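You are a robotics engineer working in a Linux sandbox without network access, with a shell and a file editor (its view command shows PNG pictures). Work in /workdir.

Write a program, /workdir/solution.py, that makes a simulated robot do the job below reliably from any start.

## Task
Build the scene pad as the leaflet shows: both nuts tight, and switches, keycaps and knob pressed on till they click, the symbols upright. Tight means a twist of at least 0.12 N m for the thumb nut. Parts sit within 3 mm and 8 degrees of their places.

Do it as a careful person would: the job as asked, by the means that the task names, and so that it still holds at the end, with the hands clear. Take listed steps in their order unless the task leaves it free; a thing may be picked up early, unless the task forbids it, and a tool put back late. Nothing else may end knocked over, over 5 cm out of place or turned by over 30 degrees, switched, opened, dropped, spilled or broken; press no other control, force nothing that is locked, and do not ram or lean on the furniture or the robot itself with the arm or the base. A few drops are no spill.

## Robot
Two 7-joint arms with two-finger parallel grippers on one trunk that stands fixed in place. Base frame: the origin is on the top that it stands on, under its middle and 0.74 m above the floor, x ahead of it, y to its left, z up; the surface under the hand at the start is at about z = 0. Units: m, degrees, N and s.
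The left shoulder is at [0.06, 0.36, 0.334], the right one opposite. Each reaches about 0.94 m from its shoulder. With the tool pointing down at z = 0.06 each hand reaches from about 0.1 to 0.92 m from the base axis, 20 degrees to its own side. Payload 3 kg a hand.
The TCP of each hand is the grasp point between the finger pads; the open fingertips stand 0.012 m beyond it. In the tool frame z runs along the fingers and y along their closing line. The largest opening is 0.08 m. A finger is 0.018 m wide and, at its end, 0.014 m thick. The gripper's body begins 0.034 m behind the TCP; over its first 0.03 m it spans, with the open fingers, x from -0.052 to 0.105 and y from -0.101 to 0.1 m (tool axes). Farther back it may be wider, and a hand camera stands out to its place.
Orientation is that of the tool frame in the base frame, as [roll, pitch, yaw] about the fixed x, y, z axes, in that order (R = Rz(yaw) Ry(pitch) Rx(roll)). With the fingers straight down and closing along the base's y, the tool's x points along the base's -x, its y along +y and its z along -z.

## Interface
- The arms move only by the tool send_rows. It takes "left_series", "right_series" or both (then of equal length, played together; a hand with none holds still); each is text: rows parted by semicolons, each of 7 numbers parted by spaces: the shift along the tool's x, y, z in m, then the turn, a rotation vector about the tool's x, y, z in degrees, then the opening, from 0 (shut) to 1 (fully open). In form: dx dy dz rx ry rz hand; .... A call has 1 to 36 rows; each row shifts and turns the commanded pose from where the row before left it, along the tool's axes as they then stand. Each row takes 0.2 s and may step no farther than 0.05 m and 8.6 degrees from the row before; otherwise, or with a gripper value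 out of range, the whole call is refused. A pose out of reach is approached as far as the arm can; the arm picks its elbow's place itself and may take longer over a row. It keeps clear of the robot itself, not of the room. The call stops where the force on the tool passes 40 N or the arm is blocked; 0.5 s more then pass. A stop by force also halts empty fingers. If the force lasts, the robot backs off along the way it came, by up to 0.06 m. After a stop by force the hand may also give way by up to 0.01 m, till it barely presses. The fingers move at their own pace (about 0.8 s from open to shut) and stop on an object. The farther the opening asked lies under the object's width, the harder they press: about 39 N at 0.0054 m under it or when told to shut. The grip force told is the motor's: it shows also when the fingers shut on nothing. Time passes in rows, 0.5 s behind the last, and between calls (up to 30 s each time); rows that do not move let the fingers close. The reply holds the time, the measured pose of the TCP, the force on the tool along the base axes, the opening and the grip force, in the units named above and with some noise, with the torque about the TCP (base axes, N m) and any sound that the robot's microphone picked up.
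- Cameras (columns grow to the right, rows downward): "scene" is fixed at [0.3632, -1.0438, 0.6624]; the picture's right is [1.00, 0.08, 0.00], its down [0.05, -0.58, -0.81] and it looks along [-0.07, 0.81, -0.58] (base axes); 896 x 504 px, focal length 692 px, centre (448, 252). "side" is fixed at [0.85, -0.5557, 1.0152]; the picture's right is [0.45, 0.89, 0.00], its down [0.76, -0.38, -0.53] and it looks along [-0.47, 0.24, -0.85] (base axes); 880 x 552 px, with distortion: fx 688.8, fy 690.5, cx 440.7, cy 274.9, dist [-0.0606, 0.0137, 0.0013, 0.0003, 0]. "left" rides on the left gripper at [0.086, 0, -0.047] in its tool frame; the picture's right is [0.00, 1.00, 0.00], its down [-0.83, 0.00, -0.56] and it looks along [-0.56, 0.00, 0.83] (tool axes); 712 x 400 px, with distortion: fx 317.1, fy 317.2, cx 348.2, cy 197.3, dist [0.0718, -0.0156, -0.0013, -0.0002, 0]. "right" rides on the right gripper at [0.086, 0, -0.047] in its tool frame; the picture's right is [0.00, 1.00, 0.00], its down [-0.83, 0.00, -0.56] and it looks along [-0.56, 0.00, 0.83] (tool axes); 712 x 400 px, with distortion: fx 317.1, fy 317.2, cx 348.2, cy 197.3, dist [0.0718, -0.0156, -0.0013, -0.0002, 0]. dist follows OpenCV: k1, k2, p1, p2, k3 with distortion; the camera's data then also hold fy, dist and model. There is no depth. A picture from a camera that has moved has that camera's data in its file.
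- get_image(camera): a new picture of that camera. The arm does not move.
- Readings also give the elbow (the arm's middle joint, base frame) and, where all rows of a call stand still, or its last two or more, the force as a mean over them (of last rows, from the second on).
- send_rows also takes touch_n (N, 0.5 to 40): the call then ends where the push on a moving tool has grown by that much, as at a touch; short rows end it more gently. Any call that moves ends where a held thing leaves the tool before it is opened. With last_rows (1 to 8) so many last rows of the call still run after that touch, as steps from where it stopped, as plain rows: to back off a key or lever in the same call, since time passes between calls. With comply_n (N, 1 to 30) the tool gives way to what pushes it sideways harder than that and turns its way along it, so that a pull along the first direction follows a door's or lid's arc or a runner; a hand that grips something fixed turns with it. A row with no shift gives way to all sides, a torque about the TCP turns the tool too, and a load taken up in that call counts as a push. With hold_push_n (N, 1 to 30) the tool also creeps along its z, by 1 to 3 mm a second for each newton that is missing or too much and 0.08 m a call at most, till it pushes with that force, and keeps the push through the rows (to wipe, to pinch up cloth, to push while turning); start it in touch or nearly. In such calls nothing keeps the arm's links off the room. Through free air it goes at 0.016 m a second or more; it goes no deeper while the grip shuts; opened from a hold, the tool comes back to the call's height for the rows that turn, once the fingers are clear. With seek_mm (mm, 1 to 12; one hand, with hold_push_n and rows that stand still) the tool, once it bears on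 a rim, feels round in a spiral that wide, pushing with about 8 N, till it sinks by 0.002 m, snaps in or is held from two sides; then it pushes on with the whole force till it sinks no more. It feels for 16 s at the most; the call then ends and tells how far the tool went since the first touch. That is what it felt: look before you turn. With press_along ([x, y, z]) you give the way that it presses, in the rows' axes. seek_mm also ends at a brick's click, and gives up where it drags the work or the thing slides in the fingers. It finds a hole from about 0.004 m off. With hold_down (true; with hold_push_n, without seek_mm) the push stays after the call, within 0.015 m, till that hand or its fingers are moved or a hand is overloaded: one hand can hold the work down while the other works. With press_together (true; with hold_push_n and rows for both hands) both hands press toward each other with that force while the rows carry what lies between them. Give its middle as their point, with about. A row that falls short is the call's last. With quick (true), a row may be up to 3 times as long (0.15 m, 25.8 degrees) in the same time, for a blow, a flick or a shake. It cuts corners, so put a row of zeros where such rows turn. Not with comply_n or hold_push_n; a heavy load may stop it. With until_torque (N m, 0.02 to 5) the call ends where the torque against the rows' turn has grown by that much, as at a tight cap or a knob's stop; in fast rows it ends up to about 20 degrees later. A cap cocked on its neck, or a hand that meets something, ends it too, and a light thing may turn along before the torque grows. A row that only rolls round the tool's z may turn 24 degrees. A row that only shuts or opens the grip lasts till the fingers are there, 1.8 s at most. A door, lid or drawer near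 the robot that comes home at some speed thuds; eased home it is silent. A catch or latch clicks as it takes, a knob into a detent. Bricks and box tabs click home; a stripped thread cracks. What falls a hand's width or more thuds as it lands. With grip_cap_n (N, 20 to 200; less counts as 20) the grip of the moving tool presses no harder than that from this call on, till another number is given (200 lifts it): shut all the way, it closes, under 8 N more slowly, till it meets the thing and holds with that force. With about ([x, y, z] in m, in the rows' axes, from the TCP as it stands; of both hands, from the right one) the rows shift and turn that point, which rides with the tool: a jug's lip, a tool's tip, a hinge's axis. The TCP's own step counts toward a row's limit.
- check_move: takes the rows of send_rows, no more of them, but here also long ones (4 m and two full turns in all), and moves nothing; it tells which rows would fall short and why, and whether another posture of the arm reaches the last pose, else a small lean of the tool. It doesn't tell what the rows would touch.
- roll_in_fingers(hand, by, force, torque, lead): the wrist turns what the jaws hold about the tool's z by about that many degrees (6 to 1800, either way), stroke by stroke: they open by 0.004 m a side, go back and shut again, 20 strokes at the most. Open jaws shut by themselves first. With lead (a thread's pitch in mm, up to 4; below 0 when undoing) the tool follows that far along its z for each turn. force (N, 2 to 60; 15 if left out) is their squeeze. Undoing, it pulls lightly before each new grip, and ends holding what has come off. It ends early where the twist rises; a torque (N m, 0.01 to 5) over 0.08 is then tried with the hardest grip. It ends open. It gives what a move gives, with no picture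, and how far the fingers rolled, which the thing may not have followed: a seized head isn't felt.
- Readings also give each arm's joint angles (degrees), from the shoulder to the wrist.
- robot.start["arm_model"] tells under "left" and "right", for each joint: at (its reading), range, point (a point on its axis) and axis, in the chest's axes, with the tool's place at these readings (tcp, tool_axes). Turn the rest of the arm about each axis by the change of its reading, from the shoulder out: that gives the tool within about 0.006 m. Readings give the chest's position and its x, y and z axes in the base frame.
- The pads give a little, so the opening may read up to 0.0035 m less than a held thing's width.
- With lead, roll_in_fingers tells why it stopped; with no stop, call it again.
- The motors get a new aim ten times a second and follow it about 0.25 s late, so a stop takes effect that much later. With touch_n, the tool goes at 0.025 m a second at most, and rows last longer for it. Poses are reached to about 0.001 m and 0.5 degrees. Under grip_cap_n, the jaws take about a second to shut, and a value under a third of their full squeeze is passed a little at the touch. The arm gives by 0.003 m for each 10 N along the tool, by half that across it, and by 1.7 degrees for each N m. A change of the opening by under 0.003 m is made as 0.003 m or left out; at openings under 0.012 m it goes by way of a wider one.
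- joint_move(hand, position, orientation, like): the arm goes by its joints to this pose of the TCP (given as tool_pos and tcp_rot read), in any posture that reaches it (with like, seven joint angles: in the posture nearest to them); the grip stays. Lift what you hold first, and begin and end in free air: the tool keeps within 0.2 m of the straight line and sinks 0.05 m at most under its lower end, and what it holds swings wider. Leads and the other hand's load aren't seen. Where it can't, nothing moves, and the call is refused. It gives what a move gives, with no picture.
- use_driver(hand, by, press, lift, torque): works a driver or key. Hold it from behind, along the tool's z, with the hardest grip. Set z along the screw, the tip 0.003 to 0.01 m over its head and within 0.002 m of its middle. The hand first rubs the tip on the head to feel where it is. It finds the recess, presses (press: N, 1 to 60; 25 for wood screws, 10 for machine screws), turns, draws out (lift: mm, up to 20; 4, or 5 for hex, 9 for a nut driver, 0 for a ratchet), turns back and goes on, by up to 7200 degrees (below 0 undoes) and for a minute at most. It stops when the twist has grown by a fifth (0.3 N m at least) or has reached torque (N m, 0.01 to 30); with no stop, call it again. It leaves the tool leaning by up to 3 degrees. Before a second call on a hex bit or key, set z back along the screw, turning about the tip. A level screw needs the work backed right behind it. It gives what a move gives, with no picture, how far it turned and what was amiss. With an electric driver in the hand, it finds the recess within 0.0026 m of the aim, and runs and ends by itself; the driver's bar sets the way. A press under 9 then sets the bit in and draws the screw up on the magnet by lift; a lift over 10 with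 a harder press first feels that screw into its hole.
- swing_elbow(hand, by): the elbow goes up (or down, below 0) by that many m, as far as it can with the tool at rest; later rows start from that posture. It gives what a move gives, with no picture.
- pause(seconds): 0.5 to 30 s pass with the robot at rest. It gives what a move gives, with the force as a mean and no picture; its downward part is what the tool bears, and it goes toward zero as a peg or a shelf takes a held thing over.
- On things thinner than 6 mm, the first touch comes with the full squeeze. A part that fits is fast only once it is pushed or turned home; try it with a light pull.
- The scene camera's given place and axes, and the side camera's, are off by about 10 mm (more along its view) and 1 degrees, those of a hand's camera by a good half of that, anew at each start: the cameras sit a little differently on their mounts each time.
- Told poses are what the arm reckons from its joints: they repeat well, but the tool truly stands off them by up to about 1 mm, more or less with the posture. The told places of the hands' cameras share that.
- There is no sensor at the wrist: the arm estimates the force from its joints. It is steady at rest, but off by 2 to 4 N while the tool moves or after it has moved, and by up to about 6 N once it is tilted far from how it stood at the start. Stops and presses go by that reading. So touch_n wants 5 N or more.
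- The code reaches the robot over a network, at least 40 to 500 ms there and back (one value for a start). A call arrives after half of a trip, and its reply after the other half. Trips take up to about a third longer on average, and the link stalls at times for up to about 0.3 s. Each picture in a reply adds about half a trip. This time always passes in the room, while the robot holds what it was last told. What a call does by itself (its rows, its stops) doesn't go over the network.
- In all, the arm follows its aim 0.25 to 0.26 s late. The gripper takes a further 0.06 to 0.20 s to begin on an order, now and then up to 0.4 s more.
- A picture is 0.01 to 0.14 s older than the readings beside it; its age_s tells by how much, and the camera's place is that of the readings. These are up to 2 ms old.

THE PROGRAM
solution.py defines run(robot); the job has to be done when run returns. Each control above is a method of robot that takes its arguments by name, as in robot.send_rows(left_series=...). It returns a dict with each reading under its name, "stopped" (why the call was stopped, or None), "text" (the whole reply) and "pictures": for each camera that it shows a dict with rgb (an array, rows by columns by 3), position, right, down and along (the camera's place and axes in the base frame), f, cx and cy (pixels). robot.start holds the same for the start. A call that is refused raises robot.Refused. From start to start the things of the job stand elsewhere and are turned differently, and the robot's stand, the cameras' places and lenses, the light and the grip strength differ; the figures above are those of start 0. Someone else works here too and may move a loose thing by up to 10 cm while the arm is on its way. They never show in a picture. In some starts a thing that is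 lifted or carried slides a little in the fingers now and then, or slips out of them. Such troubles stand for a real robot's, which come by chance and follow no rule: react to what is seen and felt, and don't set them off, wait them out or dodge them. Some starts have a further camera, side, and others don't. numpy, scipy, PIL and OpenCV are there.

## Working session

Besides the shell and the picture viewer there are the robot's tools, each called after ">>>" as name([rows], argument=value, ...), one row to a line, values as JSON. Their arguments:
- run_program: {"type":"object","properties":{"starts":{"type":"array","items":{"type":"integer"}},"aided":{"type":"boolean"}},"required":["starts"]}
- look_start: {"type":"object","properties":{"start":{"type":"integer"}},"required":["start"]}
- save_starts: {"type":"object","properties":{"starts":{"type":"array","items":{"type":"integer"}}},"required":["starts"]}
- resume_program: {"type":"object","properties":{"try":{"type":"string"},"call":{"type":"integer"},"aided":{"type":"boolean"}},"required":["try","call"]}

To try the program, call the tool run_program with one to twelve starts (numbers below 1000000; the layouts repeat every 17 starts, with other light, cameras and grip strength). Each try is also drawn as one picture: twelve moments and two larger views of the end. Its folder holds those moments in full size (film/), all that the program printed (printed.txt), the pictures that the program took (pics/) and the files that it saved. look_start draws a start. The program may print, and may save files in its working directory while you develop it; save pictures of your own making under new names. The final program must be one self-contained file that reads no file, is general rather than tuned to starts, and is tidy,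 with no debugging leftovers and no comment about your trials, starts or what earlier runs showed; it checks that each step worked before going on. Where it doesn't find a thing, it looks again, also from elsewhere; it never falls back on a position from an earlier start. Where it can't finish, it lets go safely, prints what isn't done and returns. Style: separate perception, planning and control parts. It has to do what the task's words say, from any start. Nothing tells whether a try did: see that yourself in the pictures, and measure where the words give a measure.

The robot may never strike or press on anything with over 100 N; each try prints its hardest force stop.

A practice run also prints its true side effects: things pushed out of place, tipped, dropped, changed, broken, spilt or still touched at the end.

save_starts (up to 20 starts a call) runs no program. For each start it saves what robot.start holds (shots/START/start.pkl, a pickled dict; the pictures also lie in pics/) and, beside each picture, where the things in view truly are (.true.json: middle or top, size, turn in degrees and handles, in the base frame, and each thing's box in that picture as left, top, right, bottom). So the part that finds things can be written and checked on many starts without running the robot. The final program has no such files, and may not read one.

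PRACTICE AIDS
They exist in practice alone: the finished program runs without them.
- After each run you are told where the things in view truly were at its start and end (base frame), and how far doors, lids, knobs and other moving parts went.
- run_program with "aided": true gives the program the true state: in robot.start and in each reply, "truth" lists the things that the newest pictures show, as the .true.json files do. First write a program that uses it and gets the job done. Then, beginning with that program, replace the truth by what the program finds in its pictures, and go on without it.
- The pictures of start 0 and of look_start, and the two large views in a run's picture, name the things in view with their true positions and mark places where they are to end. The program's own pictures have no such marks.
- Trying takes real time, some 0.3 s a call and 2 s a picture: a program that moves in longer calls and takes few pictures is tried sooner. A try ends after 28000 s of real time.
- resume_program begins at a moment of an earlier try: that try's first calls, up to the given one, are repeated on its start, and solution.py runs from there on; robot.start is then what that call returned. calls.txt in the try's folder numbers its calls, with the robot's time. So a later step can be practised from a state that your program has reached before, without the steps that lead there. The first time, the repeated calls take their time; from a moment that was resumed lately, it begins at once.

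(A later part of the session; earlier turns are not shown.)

```bash
cd /workdir; cat src/h_job.py
```

```text
# ======================================================================================================
# The job
# ======================================================================================================

PATIENCE = 1200                                             # seconds for one part
THREAD_PITCH = 0.8 * MM
ROW_MARGIN = 5.5 * MM                                       # how far the fingers can open between the rows of keys
NUDGES = np.array([(0, 0), (-1, 0), (1, 0), (0, 1), (0, -1), (-2, 0), (2, 0), (-1, 1), (-1, -1), (1, 1), (1, -1),
                   (-2, 1.5), (-2, -1.5), (-3, 0), (3, 0), (0, 2), (0, -2), (2, 1.5), (2, -1.5)])


def nudges_for(kind):
    """Offsets of the tool at which to try a part in turn. The slanting camera sees the small seats a little too near."""
    step, parallax = (0.5, 0) if kind.name in SHEET_COLOURS else (0.7, 1.2) if kind is KNOB else (0.5, 0.45)
    return (step * NUDGES - (parallax, 0)) * MM


class Job:
    def __init__(self, robot):
        self.link = Link(robot)
        self.room = Room([Arm(self.link, side) for side in SIDES])
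        self.arm = self.room.arms[0]                        # the one at work; the other waits on its perch
        self.calibrated = []
        self.dice = np.random.default_rng(0)
        self.survey = []                                    # the first views of the table, each with its arm
        self.bench = self.planner = self.portrait = None
        self.setbacks, self.deadline = 0, np.inf

    @property
    def arms(self):
        """The arms that can be used, the one at work first; only that one while it holds something."""
        return [self.arm] if self.arm.kind else sorted(self.calibrated, key=lambda arm: arm is not self.arm)

    # ---- getting about -------------------------------------------------------------------------------

    def lift_clear(self):
        """Draws the hand back along its fingers, or straight up if the arm can't follow that."""
        arm, clear = self.arm, hovering(self.arm.kind, self.arm.aim)
        with suppress(NoWay):
            if clear[2, 3] > arm.aim[2, 3] + 5 * MM:
                arm.move(clear, 0.015)
        if arm.aim[2, 3] < HOVER - 0.01:
            arm.rise(HOVER - arm.aim[2, 3], 0.015)

    def park(self):
        self.lift_clear()
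        self.arm.travel(self.room, PERCH, self.dice)

    def go(self, arm, q):
        if arm is not self.arm:
            self.park()
            self.arm = arm
        self.lift_clear()
        arm.travel(self.room, q, self.dice)

    def go_over(self, arm, kind, tool):
        self.room.clutter = None
        q, _ = self.room.posture(arm, hovering(kind, tool), tool, arm.load)
        if q is None:
            raise NoWay(f"the place of the {kind.name} is out of reach")
        self.go(arm, q)

    # ---- looking -------------------------------------------------------------------------------------

    def picture(self, arm):
        """A view with the held part, the robot and the leaflet marked as hiding the rest."""
        view = arm.look()
        if arm.kind:
            self.watch_hold(view)
            view.hide(box_corners(view.tool @ arm.held, arm.kind.size, MM))
        view.hide_balls(self.room.in_the_way(arm, arm.q), 2 * MM)
        if self.bench:
            view.hide(leaflet_corners(self.bench.leaflet), 5)
        return view

    def look(self):
        view = self.picture(self.arm)
        self.bench.note(view)
        return view

    def look_at(self, point, distance, leans=ANY_WAY):
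        if self.link.time > self.deadline:
            raise Hopeless("one part takes too long")
        for _ in range(3):
            outlook = self.planner.outlook(self.arms, point, distance, leans)
            if not outlook:
                return None
            with suppress(NoWay):
                self.go(*outlook)
                return self.look()

    def get_bearings(self):
        """Finds the leaflet and the base from high up."""
        for arm in self.room.arms:
            if arm.pose[2, 3] < 0.4:
                arm.draw_in()
        self.room.fence_in(0.02 + 0.04 * self.setbacks)
        for roll in (0, 50, -50, 0):
            for arm in sorted(self.room.arms, key=lambda arm: -arm.pose[0, 3]):
                arm.travel(self.room, PERCH + roll * np.eye(7)[6], self.dice)
            self.survey += [(arm, self.picture(arm)) for arm in self.room.arms]
            leaflet, base = find_leaflet_and_base([view for _, view in self.survey])
            if leaflet is not None and base is not None:
                break
        else:
            raise Setback("the base or the leaflet wasn't found")
        for arm in self.room.arms:
            arm.travel(self.room, PERCH, self.dice)
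        self.room.furnish(leaflet, base[:3, 1])
        self.bench = Bench(leaflet, base)
        self.planner = Planner(self.room, self.bench, self.dice)
        for _, view in self.survey:
            self.bench.note_sheets(view.without(leaflet_corners(leaflet)))

    def calibrate(self, arm):
        """Learns from the bare base how the camera sits on the hand."""
        views, mounts = [], []
        for q in self.planner.calibration_postures(arm):
            self.go(arm, q)
            views.append(self.picture(arm))
            mounts.append(place_of(inv(arm.told_pose) @ views[-1].told))
            if len(views) == 1 and not self.bench.track_pad(views, wide=True):
                raise Setback("the base wasn't seen again")
        found = camera_fix_and_base(views, level(*place_of(self.bench.pad)[:2], 0, yaw_of(self.bench.pad)))
        if found is None:
            raise Setback(f"the views of the {arm.side} camera don't agree")
        arm.camera_fix, self.bench.pad = found
        arm.mount, arm.reading_fix = frame(np.mean(mounts[:4], 0), MOUNT[:3, :3]), np.eye(4)
        with suppress(NoWay):
            self.feel_deck(arm)
        for view in views + [view for owner, view in self.survey if owner is arm]:
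            view.fix = arm.camera_fix
        self.bench.leaflet = fit_leaflet([view for _, view in self.survey], self.bench.leaflet)
        self.room.furnish(self.bench.leaflet, self.bench.pad[:3, 1])
        for view in views:
            self.bench.note(view)
        self.calibrated.append(arm)

    def feel_deck(self, arm):
        """Touches the base, and so learns how high over the fingertips the camera is."""
        touching = self.planner.easiest(arm, [self.bench.pad @ level(0, 0, DECK_Z, yaw) @ TIPS_TO_TOOL for yaw in (0, 180)])
        self.go_over(arm, NUT, touching)
        arm.grip(0)
        arm.move(raised(touching, 8 * MM), 0.02)
        if arm.touch(touching[2, 3] - 6 * MM):
            arm.table_z = tips_of(arm.pose)[2] - DECK_Z
            view = self.picture(arm)
            base = settle(base_edges, [view], self.bench.pad, (3 * MM, 3 * MM, 3 * MM, 0.2, 0.2, 1), (12, 8, 5, 3, 2, 1.5))
            error = (inv(base.pose) @ view.tool @ shift(z=FINGERTIP))[2, 3] - DECK_Z
            if base.support > 0.5 and abs(error) < 2.5 * MM:
                arm.camera_fix = inv(MOUNT) @ shift(z=-error) @ MOUNT @ arm.camera_fix
        self.lift_clear()
        arm.grip(0.04)

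    def examine(self, kind, lead):
        """From close looks at the lead: the kind, or the one that stands for it as it has fallen, and its pose; or None."""
        found, margin = None, 0.0
        for leans in (ANY_WAY, FROM_ABOVE):
            view = self.look_at(place_of(lead), 0.24 if kind.name in SHEET_COLOURS else 0.16, leans)
            if not view:
                break
            leads = [pose for pose in self.bench.leads(kind, unlikely=True) if apart(pose, lead) < 0.03]
            lead, view = min(leads, key=partial(apart, lead), default=lead), view.before_robot()
            lies = self.bench.other_lies(kind, lead)
            for lie in [kind] + lies:
                sighting = discover(lie, view, lead)
                if sighting.support - lie.sure > margin:
                    found, margin = (lie, self.bench.as_laid(lie, sighting.pose)), sighting.support - lie.sure
                if lie is kind and margin > 0.2:
                    break
            if margin > 0.12 or not lies:
                break
        return found

    def find(self, kind):
        """How and where a loose part of this kind lies; searches the table outward from the pad if none is known."""
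        for doubted in (self.bench.false_leads(), [], []):
            while True:
                leads = [lead for lead in self.bench.leads(kind, unlikely=not len(self.bench.unseen))
                         if all(apart(lead, other) > 0.015 for other in doubted)]
                if leads:
                    found = self.examine(kind, leads[0])
                    if found:
                        return found
                    doubted.append(leads[0])
                elif len(self.bench.unseen):
                    self.look_at(self.bench.next_to_search(), 0.32)
                else:
                    break
            lump = self.bench.lump(kind)
            self.bench.missed(kind)
            if lump is not None:
                return lump_of(kind), lump
        raise Hopeless(f"no {kind.name} was found")

    def see_again(self, kind, part):
        view = self.look().before_robot()
        if kind.edges is None:
            return part
        sighting = locate(kind, view, part)
        if kind.marks is None:                              # a fallen part shows badly from the side
            return sighting.pose if sighting.support > kind.sure and kind.name != "knob" else part
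        if sighting.support < (0.55 if apart(sighting.pose, part) < 1.5 * MM else 0.85) * kind.sure:
            self.bench.letdowns.append(part)
            raise Setback(f"the {kind.name} isn't where it was")
        return sighting.pose

    def watch_hold(self, view):
        """Measures the held part in the fingers, where it may have slid down."""
        arm, kind, held = self.arm, self.arm.kind, view.tool @ self.arm.held
        sheet = kind.name in SHEET_COLOURS
        if kind.marks is None or not sheet and tilt_of(arm.held) > 8:    # there is no telling from such a view
            return
        sighting = recognise(kind, view, held, (2 * MM, 2 * MM, MM, 2, 2, 2) if sheet else (MM, MM, 0.2 * MM, 0.2, 0.2, 1))
        if sighting.support < kind.sure + 0.13 or kind is KNOB:
            spreads = (2 * MM, 2 * MM, 2 * MM, 4, 4, 4) if sheet else (0.4 * MM, 0.4 * MM, MM, 2, 2, 2)
            slid = best(recognise(kind, view, raised(held, -depth * MM), spreads) for depth in range(-4, 14))
            if slid.support > sighting.support + (0 if sheet else 0.15):
                sighting = slid
        arm.held_well = sighting.support > 0.85 * kind.sure
        if arm.held_well:
            arm.held = inv(view.tool) @ sighting.pose
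        if kind is KNOB:                                    # the fingers centre it better than its faint edges tell
            arm.held[1, 3] = 0.0

    def watch_pad(self, earlier=()):
        """Measures the held part and the pad in a new view, which is returned."""
        view = self.picture(self.arm)
        if not self.arm.held_well:
            raise Setback(f"the {self.arm.kind.name} doesn't sit well in the fingers")
        if not self.bench.track_pad([*earlier, view]) and not self.bench.track_pad([view], wide=True):
            self.find_pad()
            raise Setback("the pad wasn't where it had been")
        return view

    def find_pad(self):
        for distance in (0.22, 0.36):
            view = self.look_at(place_of(self.bench.pad), distance)
            if view and (self.bench.track_pad([view]) or self.bench.track_pad([view], wide=True)):
                return
        raise Setback("the pad wasn't found")

    def portray_pad(self):
        """Keeps a view of the pad, against which a part that falls on it will show."""
        self.portrait = None
        view = self.look_at(apply(self.bench.pad, (0, 0, PLATE_Z)), 0.25, FROM_ABOVE)
        if view and self.bench.track_pad([view]):
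            self.portrait = Portrait(self.arm, view, self.bench.pad)

    def find_stray(self):
        """Points of the pad's frame that fill a thing which wasn't there in the portrait; or None."""
        arm, old_view, old_pad = self.portrait
        for _ in range(3):
            pad = self.bench.pad
            q, _ = self.room.posture(arm, pad @ inv(old_pad) @ old_view.tool)
            if q is None:
                break
            self.go(arm, q)
            view = self.look()
            if not self.bench.track_pad([view]):
                self.find_pad()
            elif apart(pad, self.bench.pad) < 5 * MM:
                return self.bench.stray(self.portrait, view)

    # ---- taking and putting down ---------------------------------------------------------------------

    def take(self, kind, part, plan):
        arm, sheet = plan.arm, kind.name in SHEET_COLOURS
        self.go_over(arm, kind, part @ plan.grip)
        arm.grip(opening_for(kind))
        part = self.see_again(kind, part)
        tool = part @ plan.grip
        near = backed(tool, max(0.026 if kind is BOARD else 0.018, 0.06 - (plan.grip @ MOUNT)[2, 3]))
        if not arm.can_reach(near, raised(tool, 2 * MM), tool):
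            raise NoWay(f"the {arm.side} hand can't get at the {kind.name} this way")
        arm.move(near, 0.02)
        part = self.see_again(kind, part)
        tool = part @ plan.grip
        landing = raised(tool, 3 * MM)
        arm.move(backed(landing, 0.015), 0.02)
        arm.steer(backed(landing, 0.013), 0.8 * MM)
        if tilt_of(tool) > 5:
            arm.touch(landing[2, 3], backed)
        over_table = lowest_point(plan.grip)
        arm.touch(tool[2, 3] - (0 if sheet else over_table + 4 * MM))
        error = arm.pose[2, 3] - tool[2, 3] + (0 if sheet else over_table)
        if error > 3 * MM:
            raise NoWay(f"the fingers met something at the {kind.name}")
        if not sheet:                                       # the table that was felt gives the part's true height
            part = raised(part, error)
            arm.table_z = part[2, 3]
            arm.rise(over_table + 0.3 * MM)
        self.close_on(kind, part)
        self.bench.taken(kind, part)
        arm.move(backed(raised(arm.aim, 5 * MM), 7 * MM), 4 * MM)
        self.lift_clear()
        self.picture(arm)

    def close_on(self, kind, part):
        arm, opening = self.arm, self.arm.opening
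        arm.grip(0)
        least = 8 * MM if kind.marks is None else kind.width - 5 * MM
        if not least < arm.gap < min(kind.width + 0.4 * kind.size[0], opening - MM):
            arm.grip(opening)
            raise NoWay(f"the fingers missed the {kind.name}")
        arm.kind, arm.held, arm.held_gap = kind, inv(arm.pose) @ part, arm.gap
        self.link.clicked = False
        if kind.name not in SHEET_COLOURS:
            arm.held[1, 3] = 0.0

    def release(self, kind, margin):
        self.arm.kind = None
        self.arm.grip(kind.width + margin)

    def touch_down(self):
        self.arm.touch(self.arm.pose[2, 3] - lowest_point(self.arm.pose) - 4 * MM)

    def set_down(self, goal):
        """Puts the held part on the table."""
        arm, kind = self.arm, self.arm.kind
        self.go_over(arm, kind, goal @ inv(arm.held))
        self.look()
        tool = goal @ inv(arm.held)
        if not fingers_clear(tool, opening_for(kind), self.bench.clutter()):
            raise Setback("the free spot is taken")
        arm.move(raised(tool, 0.025), 0.02)
        self.touch_down()
        excess = (arm.pose @ arm.held)[2, 3] - goal[2, 3]
        part = raised(arm.pose @ arm.held, -excess)
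        arm.held = inv(arm.pose) @ part
        if excess > (0.016 if kind.name in SHEET_COLOURS else 0.008):
            self.bench.laid_down(KNOB, part)                # the part that is most easily overlooked
            raise Setback("the spot isn't bare table")
        self.release(kind, 0.012)
        self.bench.laid_down(kind, part)
        self.lift_clear()

    def put_aside(self):
        arm = self.arm
        self.lift_clear()
        plans = self.planner.aside(arm.kind, [Plan(0, arm, inv(arm.held), None)])
        if not plans:
            raise Setback(f"there is no room to put the {arm.kind.name} down")
        self.set_down(plans[0].goal)

    def try_to_take(self, kind, part, plan):
        """Tells whether the part was taken; a way that doesn't work isn't planned again."""
        try:
            self.take(kind, part, plan)
        except NoWay as setback:
            if self.arm.kind:
                raise
            print(f"Trying another way, as {setback}.")
            self.planner.failed.append((plan.arm, part @ plan.grip))
        return self.arm.kind is not None

    def move_aside(self, kind, part, plans):
        if self.try_to_take(kind, part, plans[0]):
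            self.set_down(plans[0].goal)

    def make_room(self, part):
        """Moves the nearest loose part that can be taken away from this one."""
        for kind, lead in self.bench.neighbours(part):
            neighbour = self.examine(kind, lead)
            plans = neighbour and self.planner.out_of_corner(self.arms, *neighbour)
            if plans:
                return self.move_aside(*neighbour, plans)
        self.planner.failed.clear()
        raise Setback("a part lies out of reach")

    def drag_off(self, kind, part):
        """Draws a sheet away from the pad, with the shut fingers on its top."""
        arm, start, end = self.planner.drag(self.arms, kind, part)
        self.go_over(arm, kind, start)
        arm.grip(0)
        arm.move(raised(start, 0.02), 0.02)
        if arm.touch(start[2, 3] - 8 * MM):
            arm.wipe(inv(start) @ end, 8)
            self.bench.laid_down(kind, end @ inv(start) @ part)
        self.lift_clear()
        arm.grip(0.04)

    def pluck(self, kind, stray, attempt):
        """Takes what lies astray on the pad to a free spot."""
        options = self.planner.off_pad(self.arms, stray)
        if not options:
            raise Setback("what lies on the pad can't be reached")
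        plan, opening = options[4 * attempt % len(options)]
        arm, tool = plan.arm, self.bench.pad @ plan.grip
        self.go_over(arm, kind, tool)
        arm.grip(opening)
        arm.steer(raised(tool, 0.05 - tips_of(tool)[2]), 0.6 * MM)
        arm.touch(tool[2, 3])
        self.close_on(lump_of(kind), raised(arm.pose @ inv(TIPS_TO_TOOL), -6 * MM))
        arm.rise(0.016, 4 * MM)
        self.put_aside()

    # ---- fitting -------------------------------------------------------------------------------------

    def insert(self, seat, goal):
        """Lowers the held part into its seat as far as it goes lightly."""
        arm, sheet = self.arm, seat.kind.name in SHEET_COLOURS

        def over_seat(height):
            return raised(self.bench.pad @ goal @ inv(arm.held), height)

        self.go_over(arm, seat.kind, over_seat(0))
        if sheet:                                           # step aside as far as there is room, since the sheet hides the pad
            across = self.bench.pad[:3, 1]
            with suppress(NoWay):
                arm.move(frame(-0.08 * across * np.sign(across @ arm.aim[:3, 0] + 0.5)) @ arm.aim, 0.02)
        overview = self.watch_pad()
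        arm.move(hovering(seat.kind, over_seat(0)), 0.02)
        arm.move(over_seat(seat.entry + 0.015), 0.02)
        arm.move(over_seat(seat.entry + 3 * MM), 4 * MM)
        drift = np.zeros(3)
        for nudge in nudges_for(seat.kind):
            for _ in range(2):
                self.watch_pad([overview] if sheet else [])
                target, before = frame(-drift) @ over_seat(seat.entry + 3 * MM) @ shift(*nudge), arm.aim
                arm.steer(target, lever=0.1 if sheet else 0.01)
                if norm(place_of(arm.aim) - place_of(before)) < 1.5 * MM:
                    break
            start = arm.pose
            arm.touch(start[2, 3] - self.over_home(seat) - MM)
            if seat.kind is KNOB and self.over_home(seat) > seat.entered:    # it may stick in its lead-in
                arm.press(10, 3 * MM)
            if self.over_home(seat) < seat.entered:
                return
            drift = np.clip(tips_of(arm.pose) - tips_of(start), -0.5 * MM, 0.5 * MM) * [1, 1, 0]
            arm.rise(start[2, 3] - arm.pose[2, 3], 4 * MM)
        raise Setback(f"the {seat.label} didn't go in")

    def over_home(self, seat):
        """How far the held part is over its place."""
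        return (self.arm.pose @ self.arm.held)[2, 3] - self.arm.table_z - seat.pose[2, 3]

    def screw_tight(self, seat):
        """Turns the held nut down its stud till it has resisted twice, and then a little more."""
        arm, height, stops = self.arm, self.over_home(seat), 0
        home = place_of(raised(arm.pose @ arm.held, -height))

        def line_up():                                      # the hand drifts from stroke to stroke
            arm.move(raised(level(*home, yaw_of(arm.pose @ DOWN)) @ NUT.grips[0] @ TIPS_TO_TOOL, max(height, 0.0)), 2 * MM)

        if arm.held[2, 3] - FINGERTIP - NUT.grips[0][2, 3] > 1.5 * MM:
            self.release(NUT, ROW_MARGIN)
            line_up()
        arm.kind = None
        while stops < 2:
            turned, reason = arm.screw(450, THREAD_PITCH, 0.2)
            height -= THREAD_PITCH * turned / 360
            if reason and "twist" not in reason or height < -3.5 * MM:
                raise Setback(f"the {seat.label} doesn't get tight")
            stops += bool(reason)
            line_up()
        if height > 2.5 * MM:
            arm.screw(-720, -THREAD_PITCH, 0.3)
            raise Setback(f"the {seat.label} jammed on its way down")
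        arm.screw(90, THREAD_PITCH, 0.3)

    def touch_top(self, seat, height):
        """Feels with the shut fingers for the top of a part that stands in its seat, at most that far over its place."""
        arm, top = self.planner.at_seat([self.arm], seat)
        top = raised(top, arm.table_z + height - self.bench.pad[2, 3])
        if apart(arm.pose, top) > 0.01:
            self.go_over(arm, seat.kind, top)
        else:
            top = top @ turn("z", round(yaw_of(inv(top) @ arm.pose) / 180) * 180)
            arm.rise(top[2, 3] + 0.01 - arm.pose[2, 3], 5 * MM)
        arm.grip(0)
        arm.steer(raised(top, 0.007), 0.5 * MM)
        arm.touch(top[2, 3] - height - 3 * MM)
        arm.held = inv(TIPS_TO_TOOL) @ shift(z=-seat.kind.size[2])

    def press_home(self, seat):
        """Presses the part till it clicks: gently in the fingers, where it would slide, and then from above."""
        arm, height = self.arm, self.over_home(seat)
        if arm.kind:
            if seat.kind is not SWITCH:
                arm.press(24, height + MM)
            self.release(seat.kind, ROW_MARGIN)
            if not self.link.clicked:
                self.touch_top(seat, height)
        if not self.link.clicked:
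            arm.press(37, 0.012)
        if not self.link.clicked:
            raise Setback(f"the {seat.label} didn't click")

    def fasten(self, seat):
        """Makes the part that stands in its seat fast, and lets go of it."""
        if seat.kind.name in SHEET_COLOURS:
            self.arm.press(9, 0.02)
            if self.over_home(seat) > 2.2 * MM:
                raise Setback(f"the {seat.label} doesn't lie flat")
            self.release(seat.kind, 0.012)
        elif seat.kind is NUT:
            try:
                self.screw_tight(seat)
            finally:
                self.release(NUT, ROW_MARGIN)
        else:
            self.press_home(seat)

    def clear_pad(self, seat):
        """Takes off what has fallen on the pad. Tells whether the part is found standing in its seat instead."""
        for attempt in range(6):
            stray = self.find_stray()
            if stray is None:
                return False
            if not attempt and norm(stray.mean(0)[:2] - seat.pose[:2, 3]) < 5 * MM:
                self.touch_top(seat, seat.entry + 3 * MM)
                if -1.5 * MM < self.over_home(seat) < seat.entered and self.setbacks % 3:
                    return True
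            else:
                with suppress(NoWay):
                    self.pluck(seat.kind, stray, attempt + self.setbacks - 1)
                self.recover()
        raise Setback("a part lies astray on the pad")

    def fetch(self, seat):
        """Takes a part for the seat, by way of a free spot if it lies awkwardly. Returns its goal in the pad."""
        for attempt in range(16):
            kind, part = self.find(seat.kind)
            upright = kind is seat.kind
            direct = self.planner.to_seat(self.arms, part, seat) if upright else []
            cost = direct[0].cost if direct else np.inf
            detours = [] if upright else self.planner.rolls(self.arms, kind, part)
            if not detours and cost > EASY + 20 * attempt:
                detours = self.planner.out_of_corner(self.arms, kind, part)
            if detours and detours[0].cost < cost - 15:
                self.move_aside(kind, part, detours)
            elif direct:
                fair = [plan for plan in direct if plan.cost < cost + 40]
                plan = fair[self.setbacks % len(fair)]
                if self.try_to_take(kind, part, plan):
                    return plan.goal
            elif kind.name in SHEET_COLOURS and self.bench.at_pad(part):
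                self.drag_off(kind, part)
            else:
                self.make_room(part)
        raise Setback(f"the {seat.kind.name} couldn't be taken")

    def mount(self, seat):
        if seat.kind.name in SMALL_KINDS and not self.setbacks:
            self.portray_pad()
        if not (self.setbacks and self.portrait and self.clear_pad(seat)):
            self.insert(seat, self.fetch(seat))
        self.fasten(seat)
        self.bench.mounted.append(seat)

    # ---- the whole -----------------------------------------------------------------------------------

    def recover(self):
        """Empties the fingers; a part that has clicked home stays there."""
        if self.arm.kind and self.link.clicked:
            self.release(self.arm.kind, ROW_MARGIN)
        elif self.arm.kind:
            self.put_aside()
        self.lift_clear()

    def let_go(self):
        """Lowers what couldn't be put aside onto whatever is under it."""
        if self.arm.kind:
            self.touch_down()
            self.release(self.arm.kind, 0.012)

    def persist(self, action, *arguments, tries=10):
        """Tries again after each setback, with empty fingers."""
        for self.setbacks in range(tries):
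            try:
                if self.setbacks:
                    self.recover()
                return action(*arguments)
            except (Setback, ValueError) as setback:        # the latter from a view that no fit can be made in
                print(f"Setback: {setback}.")
                if isinstance(setback, Dropped):
                    self.bench.dropped(setback.kind, setback.place)
                if isinstance(setback, Hopeless):
                    raise
        raise Hopeless("trying again doesn't help")

    def build(self):
        self.persist(self.get_bearings, tries=3)
        for arm in self.room.arms:
            with suppress(Setback):
                self.persist(self.calibrate, arm, tries=3)
        if not self.calibrated:
            raise Setback("no camera could be calibrated")
        for seat in SEATS:
            self.deadline = self.link.time + PATIENCE
            self.persist(self.mount, seat)

    def finish(self):
        """Puts down what is still held, takes the hands away and tells what isn't done."""
        for action in (self.recover, self.let_go, self.park) if self.bench else ():
            with suppress(Setback):
                self.persist(action, tries=3)
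        missing = [seat.label for seat in SEATS if not self.bench or seat not in self.bench.mounted]
        print(f"Not done: {', '.join(missing)}." if missing else "The scene pad is built.")


def run(robot):
    job = Job(robot)
    try:
        job.build()
    except Setback as setback:
        print(f"Giving up: {setback}.")
    finally:
        job.finish()
```

```bash
cd /workdir; ls runs/052_start104; ls runs/052_start104/pics | wc -l; cat dev/x_log.py; cat dev/st.sh; cat dev/v.py; cat dev/lib.py; wc -l runs/052_start104/log.txt
```

```text
calls.txt
film
film.png
fits.pkl
log.txt
log00.pkl
log01.pkl
log02.pkl
log03.pkl
pics
printed.txt
solution.py
strays.pkl
450

import pickle, builtins, time
np.set_printoptions(precision=3, suppress=True, linewidth=170)
_LOG = open('log.txt', 'w'); PICS = []
def note(*a): builtins.print(*a, file=_LOG, flush=True)
_call = Link.call
Link.count = 0
TIME_LIMIT = [3300]
def _logged(self, name, **k):
    t = self.readings['time_s']
    try: r = _call(self, name, **k)
    except NoWay as e:
        note('   REFUSED', name, str(e)[:100], np.round(k.get('like', []))); raise
    Link.count += 1
    if r.get('time_s', 0) > TIME_LIMIT[0]: raise RuntimeError('dev time limit')
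    if name == 'get_image':
        self.last = r; return r
    side = k.get('hand') or ('left' if 'left_series' in k else 'right')
    lines = [l for l in r['text'].split('\n') if not l.startswith(('left_', 'right_', 'time_s', 'chest', 'head', 'stops so', 'right joints allow', 'left joints allow'))]
    opts = {a: b for a, b in k.items() if a not in ('hand', 'position', 'orientation', 'like', 'left_series', 'right_series')}
    what = 'joint' if name == 'joint_move' else '%d rows' % (k[side + '_series'].count(';') + 1) if name == 'send_rows' else name
    extra = ' dq %s' % np.round(np.array(r[side + '_joint angles']) - k['like']).astype(int).tolist() if 'like' in k else ''
    note('   #%d %.1f %s %s %s' % (Link.count, r['time_s'], side[0], what, opts or ''), np.round(np.array(r[side + '_tool_pos']) * 1e3, 1).tolist(), r[side + '_tcp_rot'], 'q', np.round(r[side + '_joint angles']).astype(int).tolist(), extra, 'F', r[side + '_force'], 'Mz %.2f gap %.1f' % (r[side + '_moment'][2], r[side + '_finger_gap'] * 1e3), ' / '.join(l[:230] for l in lines).replace("; the commanded pose now lies on the row's line, as far along as the tool got", ''))
    return r
Link.call = _logged
def _can(self, *poses):
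    steps = [untwist(inv(a) @ b) for a, b in zip((self.aim, *poses), poses)]
    text = self.link.robot.check_move(**self.rows(steps))['text']; Link.count += 1
    note('   #%d check' % Link.count, text[:260].replace('\n', ' ')); return 'fall short' not in text
Arm.can_reach = _can
_look = Arm.look
def _looked(self):
    v = _look(self); r = self.link.last
    pic = dict(r['pictures'][self.side]); pic['rgb'] = cv2.imencode('.png', pic['rgb'])[1]
    PICS.append(dict(n=Link.count, side=self.side, pic=pic, fix=self.camera_fix, gap=self.gap, readings={k: x for k, x in self.link.readings.items() if k not in ('pictures', 'text', 'truth')}, truth=r.get('truth')))
    v.number = len(PICS) - 1
    note('   #%d picture %d' % (Link.count, v.number))
    return v
Arm.look = _looked

_depth = [0]
def _short(x):
    if isinstance(x, np.ndarray) and x.shape == (4, 4): return fmt(x)
    if isinstance(x, np.ndarray) and x.ndim == 2 and x.shape[1] == 3: return '%d points at %s +- %s' % (len(x), np.round(x.mean(0) * 1e3, 1), np.round(x.std(0) * 1e3, 1))
    if isinstance(x, Sighting): return '%s %.2f/%d' % (fmt(x.pose), x.support, x.count)
    if isinstance(x, Kind): return x.name + ('' if x.marks else '/lump' if not x.edges else '/fallen%d' % [k is x for k in FALLEN[x.name]].index(True))
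    if isinstance(x, Seat): return x.label
    if isinstance(x, Arm): return x.side
    if isinstance(x, Plan): return 'Plan(%.0f %s %s)' % (x.cost, x.arm.side[0], fmt(x.grip))
    if isinstance(x, View): return 'view%d' % getattr(x, 'number', -1)
    if isinstance(x, (list, tuple)): return '(' + ', '.join(_short(y) for y in x[:3]) + (' ..%d' % len(x) if len(x) > 3 else '') + ')'
    if isinstance(x, float): return '%.4f' % x
    if callable(x): return getattr(x, '__name__', None) or x.func.__name__ + ' ' + ' '.join(a for a in x.args if isinstance(a, str))
    return str(x)[:60].replace('\n', '')
def _wrap(owner, name, before=True, after=True):
    f = getattr(owner, name)
    def g(self, *a, **k):
        if before: note('>', name, _short(a), k or '')
        t = time.process_time()
        try: r = f(self, *a, **k)
        except Setback as e:
            if before and not hasattr(e, 'told'): e.told = 1; note('! SETBACK in', name, e)
            raise
        if after and (r is not None or not before): note('<', name, _short(r), '%.1fs' % (time.process_time() - t))
        return r
    setattr(owner, name, g)
for _n in 'get_bearings calibrate feel_deck examine find take set_down put_aside insert screw_tight touch_top fasten find_pad mount recover set_upright pluck clear_pad portray_pad find_stray let_go'.split():
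    if hasattr(Job, _n): _wrap(Job, _n)
for _n in 'to_seat aside out_of_corner outlook rolls off_pad'.split(): _wrap(Planner, _n, False)
for _n in 'touch press screw'.split(): _wrap(Arm, _n, False)
_wrap(Bench, 'next_to_search', False)
FITS = []; _settle = settle; _quiet = [0]
def settle(shape, views, guess, *a, **k):
    s = _settle(shape, views, guess, *a, **k)
    if not _quiet[0]:
        import sys
        who = sys._getframe(1).f_code.co_name
        FITS.append(dict(who=who, shape=_short(shape), views=[getattr(v, 'number', -1) for v in views], guess=guess, pose=s.pose, support=s.support))
        note('  fit', who, _short(shape), [getattr(v, 'number', -1) for v in views], _short(s), 'moved', fmt(inv(guess) @ s.pose), *(['in hand', fmt(inv(views[0].tool) @ s.pose)] if 'hold' in who else []))
    return s
_discover = discover
def discover(kind, view, rough):
    _quiet[0] = 1; s = _discover(kind, view, rough); _quiet[0] = 0
    FITS.append(dict(who='discover', shape=kind.name + '_edges', views=[view.number], guess=rough, pose=s.pose, support=s.support))
    note('  discover', _short(kind), view.number, _short(s), 'from', fmt(rough)); return s
_cfb = camera_fix_and_base
def camera_fix_and_base(views, guess):
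    r = _cfb(views, guess); note('  camera', _short(r)); return r
_run = run
def save():
    for k in range(0, len(PICS), 60): pickle.dump(PICS[k:k + 60], open('log%02d.pkl' % (k // 60), 'wb'))
    pickle.dump(FITS, open('fits.pkl', 'wb'))
def run(robot):
    try: _run(robot)
    except Exception:
        import traceback; note(traceback.format_exc()); builtins.print('TIME LIMIT' if 'dev time limit' in traceback.format_exc()[-60:] else traceback.format_exc()[-600:])
    finally: save()
_insert = Job.insert
def _inserted(self, seat, goal):
    _insert(self, seat, goal)
    arm = self.arm; view = self.picture(arm); pad = self.bench.pad
    self.bench.track_pad([view])
    note('  ENTERED', seat.label, arm.side, view.number, 'over %.2f' % (self.over_home(seat) * 1e3), 'table %.2f' % (arm.table_z * 1e3), 'seat-held in tool', np.round(1e3 * (place_of(inv(view.tool) @ self.bench.pad @ goal) - place_of(arm.held)), 2), 'pad z %.2f' % (self.bench.pad[2, 3] * 1e3))
    self.bench.pad = pad
Job.insert = _inserted
_faint = faint_fit
def faint_fit(shape, view, guess, reach):
    s = _faint(shape, view, guess, reach)
    if not _quiet[0]:
        FITS.append(dict(who='faint', shape='knob_edges', views=[getattr(view, 'number', -1)], guess=guess, pose=s.pose, support=s.support))
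        note('  fit recognise faint', getattr(view, 'number', -1), _short(s), 'in hand', fmt(inv(view.tool) @ s.pose))
    return s

_stray = Bench.stray; STRAYS = []
def _strayed(self, portrait, view):
    STRAYS.append(dict(old=portrait.view.number, new=view.number, old_pad=portrait.pad, pad=self.pad, mounted=[s.label for s in self.mounted], hidden=(portrait.view.hidden, view.hidden)))
    pickle.dump(STRAYS, open('strays.pkl', 'wb'))
    r = _stray(self, portrait, view); note('  STRAY', portrait.view.number, view.number, _short(r)); return r
Bench.stray = _strayed
_fit_leaflet = fit_leaflet
def fit_leaflet(views, guess):
    r = _fit_leaflet(views, guess); note('  LEAFLET', fmt(r), 'from', fmt(guess)); return r
#!/bin/bash
# st.sh RUN PATTERN [count] [skip]: the story of a run from the first line that matches
grep -v "^   #\|^   REF\|^  fit\|< outlook\|< touch\|< examine\|< find \|> take\|> try_to\|< try_to\|< aside\|> recover\|> move_aside" /workdir/runs/$1/log.txt | sed -E 's/Plan\(([0-9]+) (.) [^)]*\)/\1\2/g; s/([0-9])\.[0-9]{2}( |\])/\1\2/g; s/\| -?0 -?0 /| /g; s/ [0-9.]+s$//; s/ from \[.*//; s/discover/d/' | sed -n "/$2/,\$p" | tail -n +${4:-1} | head -${3:-40} | cut -c1-110
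exec(open('/workdir/dev/lib.py').read())
V=load(sys.argv[1]); ims=[]
for n in map(int,sys.argv[2:]):
    im=V[n].rgb.astype(np.uint8).copy(); cv2.putText(im,str(n),(5,20),0,0.7,(255,255,0),2); ims.append(im)
    T=V[n].info.get('truth')
contact_sheet(ims,'/workdir/tmp/v.png',2)
"""exec's the source modules into one namespace for offline work"""
import glob, pickle, sys, time
for _f in sorted(glob.glob('/workdir/src/*.py')) + ['/workdir/dev/show.py']:
    exec(compile(open(_f).read(), _f, 'exec'))
np.set_printoptions(precision=3, suppress=True, linewidth=170)
def raw(run): return [l for f in sorted(glob.glob(f'/workdir/runs/{run}/log*.pkl')) for l in pickle.load(open(f, 'rb'))]
def load(run, only=None):
    out = []
    for k, l in enumerate(raw(run)):
        if only is not None and k not in only:
            out.append(None); continue
        pic = dict(l['pic'])
        if pic['rgb'].ndim < 3: pic['rgb'] = cv2.imdecode(pic['rgb'], 1)
        v = View(pic, l['fix']); v.tool = v.told @ inv(MOUNT); v.info = l; v.side = l.get('side') or l.get('hand')
        for finger in finger_corners(l['gap']): v.hide(apply(v.tool, finger))
        if 'readings' in l:
            class A: pass
            v.arms = []
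            for s in SIDES:
                a = A(); a.side = s; a.chain = Chain(s, RANGES); a.q = np.array(l['readings'][s + '_joint angles']); v.arms.append(a)
        out.append(v)
    return out
RANGES = [[-164, 164], [-99, 99], [-164, 164], [6, 174], [-164, 164], [-33, 179], [-209, 119]]
1819 runs/052_start104/log.txt
```

```bash
cd /workdir; cat src/a_head.py src/g_hand.py
```

```text
"""Builds the scene pad with two arms, guided by the hand cameras.

The file has five parts: the product and rigid motions, perception, planning, control, and the job.
Lengths are in m and angles in degrees; poses are 4x4 matrices in the base frame unless named otherwise.
"""
import copy
import itertools
from collections import namedtuple
from contextlib import suppress
from functools import cached_property, partial, reduce

import cv2
import numpy as np
from numpy.linalg import inv, norm
from scipy.ndimage import gaussian_filter, gaussian_filter1d, uniform_filter1d
from scipy.spatial import ConvexHull
from scipy.spatial.distance import cdist
from scipy.spatial.transform import Rotation

MM = 1e-3
SIDES = ("left", "right")

# ======================================================================================================
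# The product. Pad frame: origin on the table under the base's middle, x to the right and y to the back
# as the leaflet's view from above shows it (the orange stripe is at the front).
# ======================================================================================================

DECK_Z = 14 * MM
BOARD_THICK = 1.6 * MM
PLATE_THICK = 5 * MM
PLATE_Z = DECK_Z + BOARD_THICK + PLATE_THICK
SHEET = (160 * MM, 58 * MM)                                 # length and width of both board and plate
STUDS = [(-70 * MM, 12 * MM), (70 * MM, 12 * MM)]
STUD_TOP = 34 * MM
SHAFT = (38 * MM, 0.0)
SHAFT_TOP = 37 * MM
KEYS = {
    "record": (-42 * MM, 17.5 * MM), "play": (-18 * MM, 17.5 * MM), "pause": (6 * MM, 17.5 * MM),
    "stop": (-42 * MM, -17.5 * MM), "plus": (-18 * MM, -17.5 * MM), "minus": (6 * MM, -17.5 * MM),
}
SWITCH_Z = PLATE_Z - 5 * MM                                 # underside of a switch that is home
LEAFLET_WIDTH, LEAFLET_HEIGHT, LEAFLET_LEAN, LEAFLET_DEPTH = 0.42, 0.265, 0.13, 0.193


# ======================================================================================================
# Rigid motions
# ======================================================================================================

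def frame(position=(0.0, 0.0, 0.0), rotation=np.eye(3)):
    pose = np.eye(4)
    pose[:3, :3], pose[:3, 3] = rotation, position
    return pose


def shift(x=0.0, y=0.0, z=0.0):
    return frame((x, y, z))


def turn(axis, degrees):
    """Rotation about "x", "y" or "z"; an array of angles gives an array of poses."""
    angle = np.radians(degrees)
    i, j = {"x": (1, 2), "y": (2, 0), "z": (0, 1)}[axis]
    pose = np.tile(np.eye(4), np.shape(angle) + (1, 1))
    pose[..., i, i] = pose[..., j, j] = np.cos(angle)
    pose[..., j, i], pose[..., i, j] = np.sin(angle), -np.sin(angle)
    return pose


def level(x, y, z=0.0, yaw=0.0):
    return shift(x, y, z) @ turn("z", yaw)


def twist(step):
    """The pose of a shift and a rotation vector, as six numbers."""
    return frame(step[:3], cv2.Rodrigues(np.radians(np.asarray(step[3:6], float)))[0])


def untwist(pose):
    return np.r_[pose[:3, 3], Rotation.from_matrix(pose[:3, :3]).as_rotvec(degrees=True)]


def blend(a, b, share):
    return a @ twist(share * untwist(inv(a) @ b))


def apply(pose, points):
    return np.asarray(points) @ pose[:3, :3].T + pose[:3, 3]


def place_of(pose):
    return pose[:3, 3]


def yaw_of(pose):
    return np.degrees(np.arctan2(pose[1, 0], pose[0, 0]))


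def tilt_of(pose):
    return np.degrees(np.arccos(min(1.0, abs(pose[2, 2]))))


def apart(a, b):
    """Level distance between two poses."""
    return norm(a[:2, 3] - b[:2, 3])


def raised(pose, height):
    return shift(z=height) @ pose


def backed(tool, height):
    """The pose that is that much higher, back along the fingers."""
    return tool @ shift(z=height / min(tool[2, 2], -0.5))


def wrap(degrees, period=360):
    return (degrees + period / 2) % period - period / 2


def unit(vectors):
    return vectors / (norm(vectors, axis=-1, keepdims=True) + 1e-12)


DOWN = turn("y", 180)                                       # fingers down, the camera looking along +x
FINGERTIP = 12.4 * MM                                       # how far the fingers reach beyond the TCP
FULL_OPENING = 0.08


# ======================================================================================================
# Control
# ======================================================================================================

class Setback(Exception):
    """Something didn't work this time; the job looks again and goes on from what it sees."""


class NoWay(Setback):
    """An arm can't get to where it is wanted."""


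class Hopeless(Setback):
    """There is no use in trying again."""


class Dropped(Setback):
    """A part slipped out of the fingers."""

    def __init__(self, kind, place):
        super().__init__(f"the {kind.name} slipped out of the fingers")
        self.kind, self.place = kind, place


class Link:
    """The calls to the robot, its newest readings, and whether a click was heard since a part was last taken."""

    def __init__(self, robot):
        self.robot, self.readings, self.clicked = robot, robot.start, False

    @property
    def time(self):
        return float(self.readings["time_s"])

    def call(self, name, **arguments):
        try:
            reply = getattr(self.robot, name)(**arguments)
        except self.robot.Refused as refusal:
            raise NoWay(f"the robot refused an order ({refusal})") from refusal
        if "time_s" in reply:
            self.readings = reply
        self.clicked |= any(sound in str(reply.get("heard", "")) for sound in ("snap", "click"))
        return reply


STILL = np.zeros(6)
STIFFNESS = np.array([6500, 6500, 3300])                    # N a metre, of the arm with the tool pointing down


def steps_between(start, end, stride):
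    gap = untwist(inv(start) @ end)
    count = max(1, int(np.ceil(max(norm(gap[:3]) / stride, norm(gap[3:]) / 8) - 1e-6)))
    poses = [blend(start, end, k / count) for k in range(count + 1)]
    return [untwist(inv(a) @ b) for a, b in zip(poses, poses[1:])]


class Arm:
    """One arm with its gripper and camera. Its poses are those that follow from the camera's told place."""

    def __init__(self, link, side):
        self.link, self.side = link, side
        self.chain = Chain(side, link.readings["arm_model"][side]["range"])
        self.mount = MOUNT                                  # of the camera, as it is told
        self.camera_fix = self.reading_fix = np.eye(4)
        self.aim, self.opening = self.pose, FULL_OPENING
        self.kind = self.held = None                        # what the fingers hold, and its pose in the tool frame
        self.held_gap, self.held_well = 0.0, True
        self.barred = np.zeros((0, 7))                      # postures to which no way was found
        self.idle_force = np.zeros(3)
        self.table_z = 0.0                                  # as the fingertips last felt it

    def read(self, name):
        return np.array(self.link.readings[f"{self.side}_{name}"], float)

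    @property
    def q(self):
        return self.read("joint angles")

    @property
    def gap(self):
        return float(self.read("finger_gap"))

    @property
    def told_pose(self):
        return frame(self.read("tool_pos"), Rotation.from_euler("xyz", self.read("tcp_rot"), degrees=True).as_matrix())

    @property
    def pose(self):
        return self.reading_fix @ self.told_pose

    @property
    def load(self):
        return NO_LOAD if self.kind is None else load_of(self.kind, self.held)

    def look(self):
        view = View(self.link.call("get_image", camera=self.side)["pictures"][self.side], self.camera_fix)
        view.tool = view.told @ inv(self.mount)
        self.reading_fix = view.tool @ inv(self.told_pose)
        for finger in finger_corners(self.gap):
            view.hide(apply(view.tool, finger))
        return view

    def rows(self, steps):
        rows = (" ".join(f"{value:.6f}" for value in (*step, self.opening / FULL_OPENING)) for step in steps)
        return {f"{self.side}_series": "; ".join(rows)}

    def can_reach(self, *poses):
        """Asks the robot whether the tool would get to these poses, one after the other."""
        steps = [untwist(inv(a) @ b) for a, b in zip((self.aim, *poses), poses)]
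        return "fall short" not in self.link.robot.check_move(**self.rows(steps))["text"]

    def play(self, steps, **options):
        """Runs the steps as rows. Tells whether they ran to their end; if not, the aim is where the tool got."""
        for first in range(0, len(steps), 36):
            batch = steps[first:first + 36]
            reply = self.link.call("send_rows", **self.rows(batch), **options)
            ran = not reply["stopped"] and "out of reach" not in reply["text"]
            self.aim = reduce(np.matmul, map(twist, batch), self.aim) if ran else self.pose
            self.check_hold()
            if not ran:
                return False
        return True

    def check_hold(self):
        """Notices when the fingers close further on what they hold, and raises if they shut on nothing."""
        if self.kind and self.gap < self.held_gap - 1.5 * MM:
            self.link.call("pause", seconds=0.6)
            self.held_gap = self.gap
            if self.gap < 1.5 * MM:
                kind, self.kind = self.kind, None
                raise Dropped(kind, place_of(self.pose))

    def move(self, target, stride=0.04):
        if not self.play(steps_between(self.aim, target, stride) + [STILL]):
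            if norm(place_of(self.pose) - place_of(target)) > 6 * MM:
                raise NoWay(f"the {self.side} hand was stopped on its way")

    def rise(self, height, stride=0.04):
        self.move(raised(self.aim, height), stride)

    def draw_in(self):
        """Feels its way up to over the leaflet's height, and draws the hand toward its shoulder, away from any shelf."""
        above = raised(self.aim, max(0.0, LEAFLET_HEIGHT + 0.048 - self.aim[2, 3]))
        self.play(steps_between(self.aim, above, 2.5 * MM) + [STILL], touch_n=10)
        outward = (place_of(self.aim) - self.chain.mirror[:3, :3] @ SHOULDER) * (1, 1, 0)
        self.move(frame(-max(0.0, norm(outward) - 0.48) * unit(outward)) @ self.aim, 0.02)

    def steer(self, target, tolerance=0.25 * MM, lever=0.03):
        """Comes down on the target again and again, till the joints' friction leaves the fingertips on it."""
        for attempt in range(12):
            miss = untwist(inv(self.pose) @ target)
            astray = norm((tips_of(target) - tips_of(self.pose))[:2]) + lever * np.radians(abs(miss[5]))
            if astray < tolerance * (1 + 0.15 * attempt) and abs(miss[2]) < 1.5 * MM and norm(miss[3:5]) < 0.9:
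                return
            aim = self.aim @ twist(miss * (0.7 if attempt else 1.0))
            above = raised(aim, 4 * MM)
            if not self.play(steps_between(self.aim, above, 0.02) + [STILL] + steps_between(above, aim, 2 * MM) + [STILL]):
                raise NoWay(f"the {self.side} hand was stopped while lining up")

    def touch(self, height, lift=raised):
        """Sinks slowly till the TCP is at that height or something bears it, and tells whether something does.

        The force is only an estimate, so a touch counts when the next try gets no farther.
        """
        start, self.idle_force = self.aim, self.read("force")
        for _ in range(8):
            before = self.pose[2, 3]
            ran = self.play(steps_between(self.aim, lift(self.aim, min(0.0, height - before)), 1.2 * MM) + [STILL], touch_n=5)
            if ran and self.pose[2, 3] < height + 1.5 * MM:
                return False
            if ran and self.pose[2, 3] > self.aim[2, 3] + 3.5 * MM:    # the robot keeps off itself there
                self.aim = self.pose
                break
            borne = lift(start, self.pose[2, 3] - start[2, 3])
            if ran:
                self.move(borne)
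            self.aim = borne
            if before - self.pose[2, 3] < 0.5 * MM:
                break
        return True

    def press(self, force, depth):
        """After a touch, pushes down till it clicks or the force or the depth is reached, and lets up again.

        The hand gives way to the side as it goes, since the arm's spring would otherwise push aslant.
        """
        start, top = self.aim, self.pose[2, 3]
        for _ in range(30):
            excess = self.read("force") - self.idle_force - (0, 0, force)
            if excess[2] > -1.5 or top - self.pose[2, 3] > depth or self.link.clicked:
                break
            step = np.clip(excess / STIFFNESS, np.array([-0.7, -0.7, -1.3]) * MM, np.array([0.7, 0.7, -0.5]) * MM)
            if not self.play(steps_between(self.aim, frame(step) @ self.aim, 2 * MM) + [STILL] * 2):
                break
        self.move(raised(start, self.pose[2, 3] - start[2, 3]), 4 * MM)

    def wipe(self, step, force):
        """After a touch, makes the step while the fingers keep pushing with that force."""
        self.play([STILL] * 4 + steps_between(np.eye(4), step, 3 * MM) + [STILL], hold_push_n=force)
        self.aim = self.pose

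    def grip(self, opening):
        self.opening = opening
        self.play([STILL], grip_cap_n=40)

    def screw(self, degrees, pitch, torque):
        """Turns what is between the fingers, stroke by stroke. Tells how far, and why it stopped early if it did."""
        reply = self.link.call("roll_in_fingers", hand=self.side, by=degrees, lead=pitch / MM, torque=torque, force=40)
        self.aim, self.opening = self.pose, self.gap
        return float(reply["fingers rolled"]), reply["stopped"] or ""

    def swing(self, q):
        """Goes by the joints to a posture, in shorter legs if need be; tells whether the robot took the orders."""
        target, start = self.chain.tool(q), self.q
        angles = Rotation.from_matrix(target[:3, :3]).as_euler("xyz", degrees=True)
        try:
            reply = self.link.call("joint_move", hand=self.side, position=place_of(target).tolist(),
                                   orientation=angles.tolist(), like=np.asarray(q, float).tolist())
        except NoWay:
            return np.abs(q - start).max() > 40 and self.swing((start + q) / 2) and self.swing(q)
        if reply["stopped"]:
            self.aim = self.pose
            self.check_hold()
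            raise Setback(f"the {self.side} arm was stopped on its way")
        self.aim = self.reading_fix @ target
        self.check_hold()
        return True

    def travel(self, room, goal, dice):
        """Goes to a posture along a free route; a part is carried low and gently where that can be done."""
        way = room.straight_way(self, goal, self.load) if self.kind else None
        if way and self.play([untwist(inv(a) @ b) for a, b in zip(way, way[1:])] + [STILL]):
            there, off = self.aim, np.abs(goal - self.q).max()
            if 25 < off < 70 and not self.swing(goal):      # only the elbow is off, so the arm may as well stay
                self.move(there, 0.02)
            if off < 70:
                return
        for _ in range(3):
            start = self.q
            if np.abs(goal - start).max() < 1:
                return
            for route in itertools.islice(room.routes(self, goal, self.load, dice), 8):
                way = [start] + route
                if all(self.swing(q) for a, b in zip(way, way[1:]) for q in legs(self.chain, a, b)):
                    return
                if np.abs(self.q - start).max() > 1:
                    break
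        self.barred = np.r_[self.barred, [goal]]
        raise NoWay(f"the {self.side} arm found no way")
```

```bash
cd /workdir; grep -n "> mount\|SETBACK" runs/052_start104/log.txt | cut -c1-150; cat runs/052_start104/printed.txt | tail -20
```

```text
74:> mount (board) 
183:> mount (plate) 
255:> mount (left nut) 
338:> mount (right nut) 
594:! SETBACK in insert the right nut didn't go in
609:> mount (right nut) 
874:! SETBACK in insert the right nut didn't go in
889:> mount (right nut) 
1173:! SETBACK in insert the right nut didn't go in
1188:> mount (right nut) 
1465:! SETBACK in insert the right nut didn't go in
1480:> mount (right nut) 
1789:! SETBACK in insert the right nut didn't go in
1804:> mount (right nut) 
1815:! SETBACK in examine one part takes too long
Setback: the right nut didn't go in.
Setback: the right nut didn't go in.
Setback: the right nut didn't go in.
Setback: the right nut didn't go in.
Setback: the right nut didn't go in.
Setback: one part takes too long.
Giving up: one part takes too long.
Not done: right nut, record switch, play switch, pause switch, stop switch, plus switch, minus switch, record cap, play cap, pause cap, stop cap, plus cap, minus cap, knob.
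```

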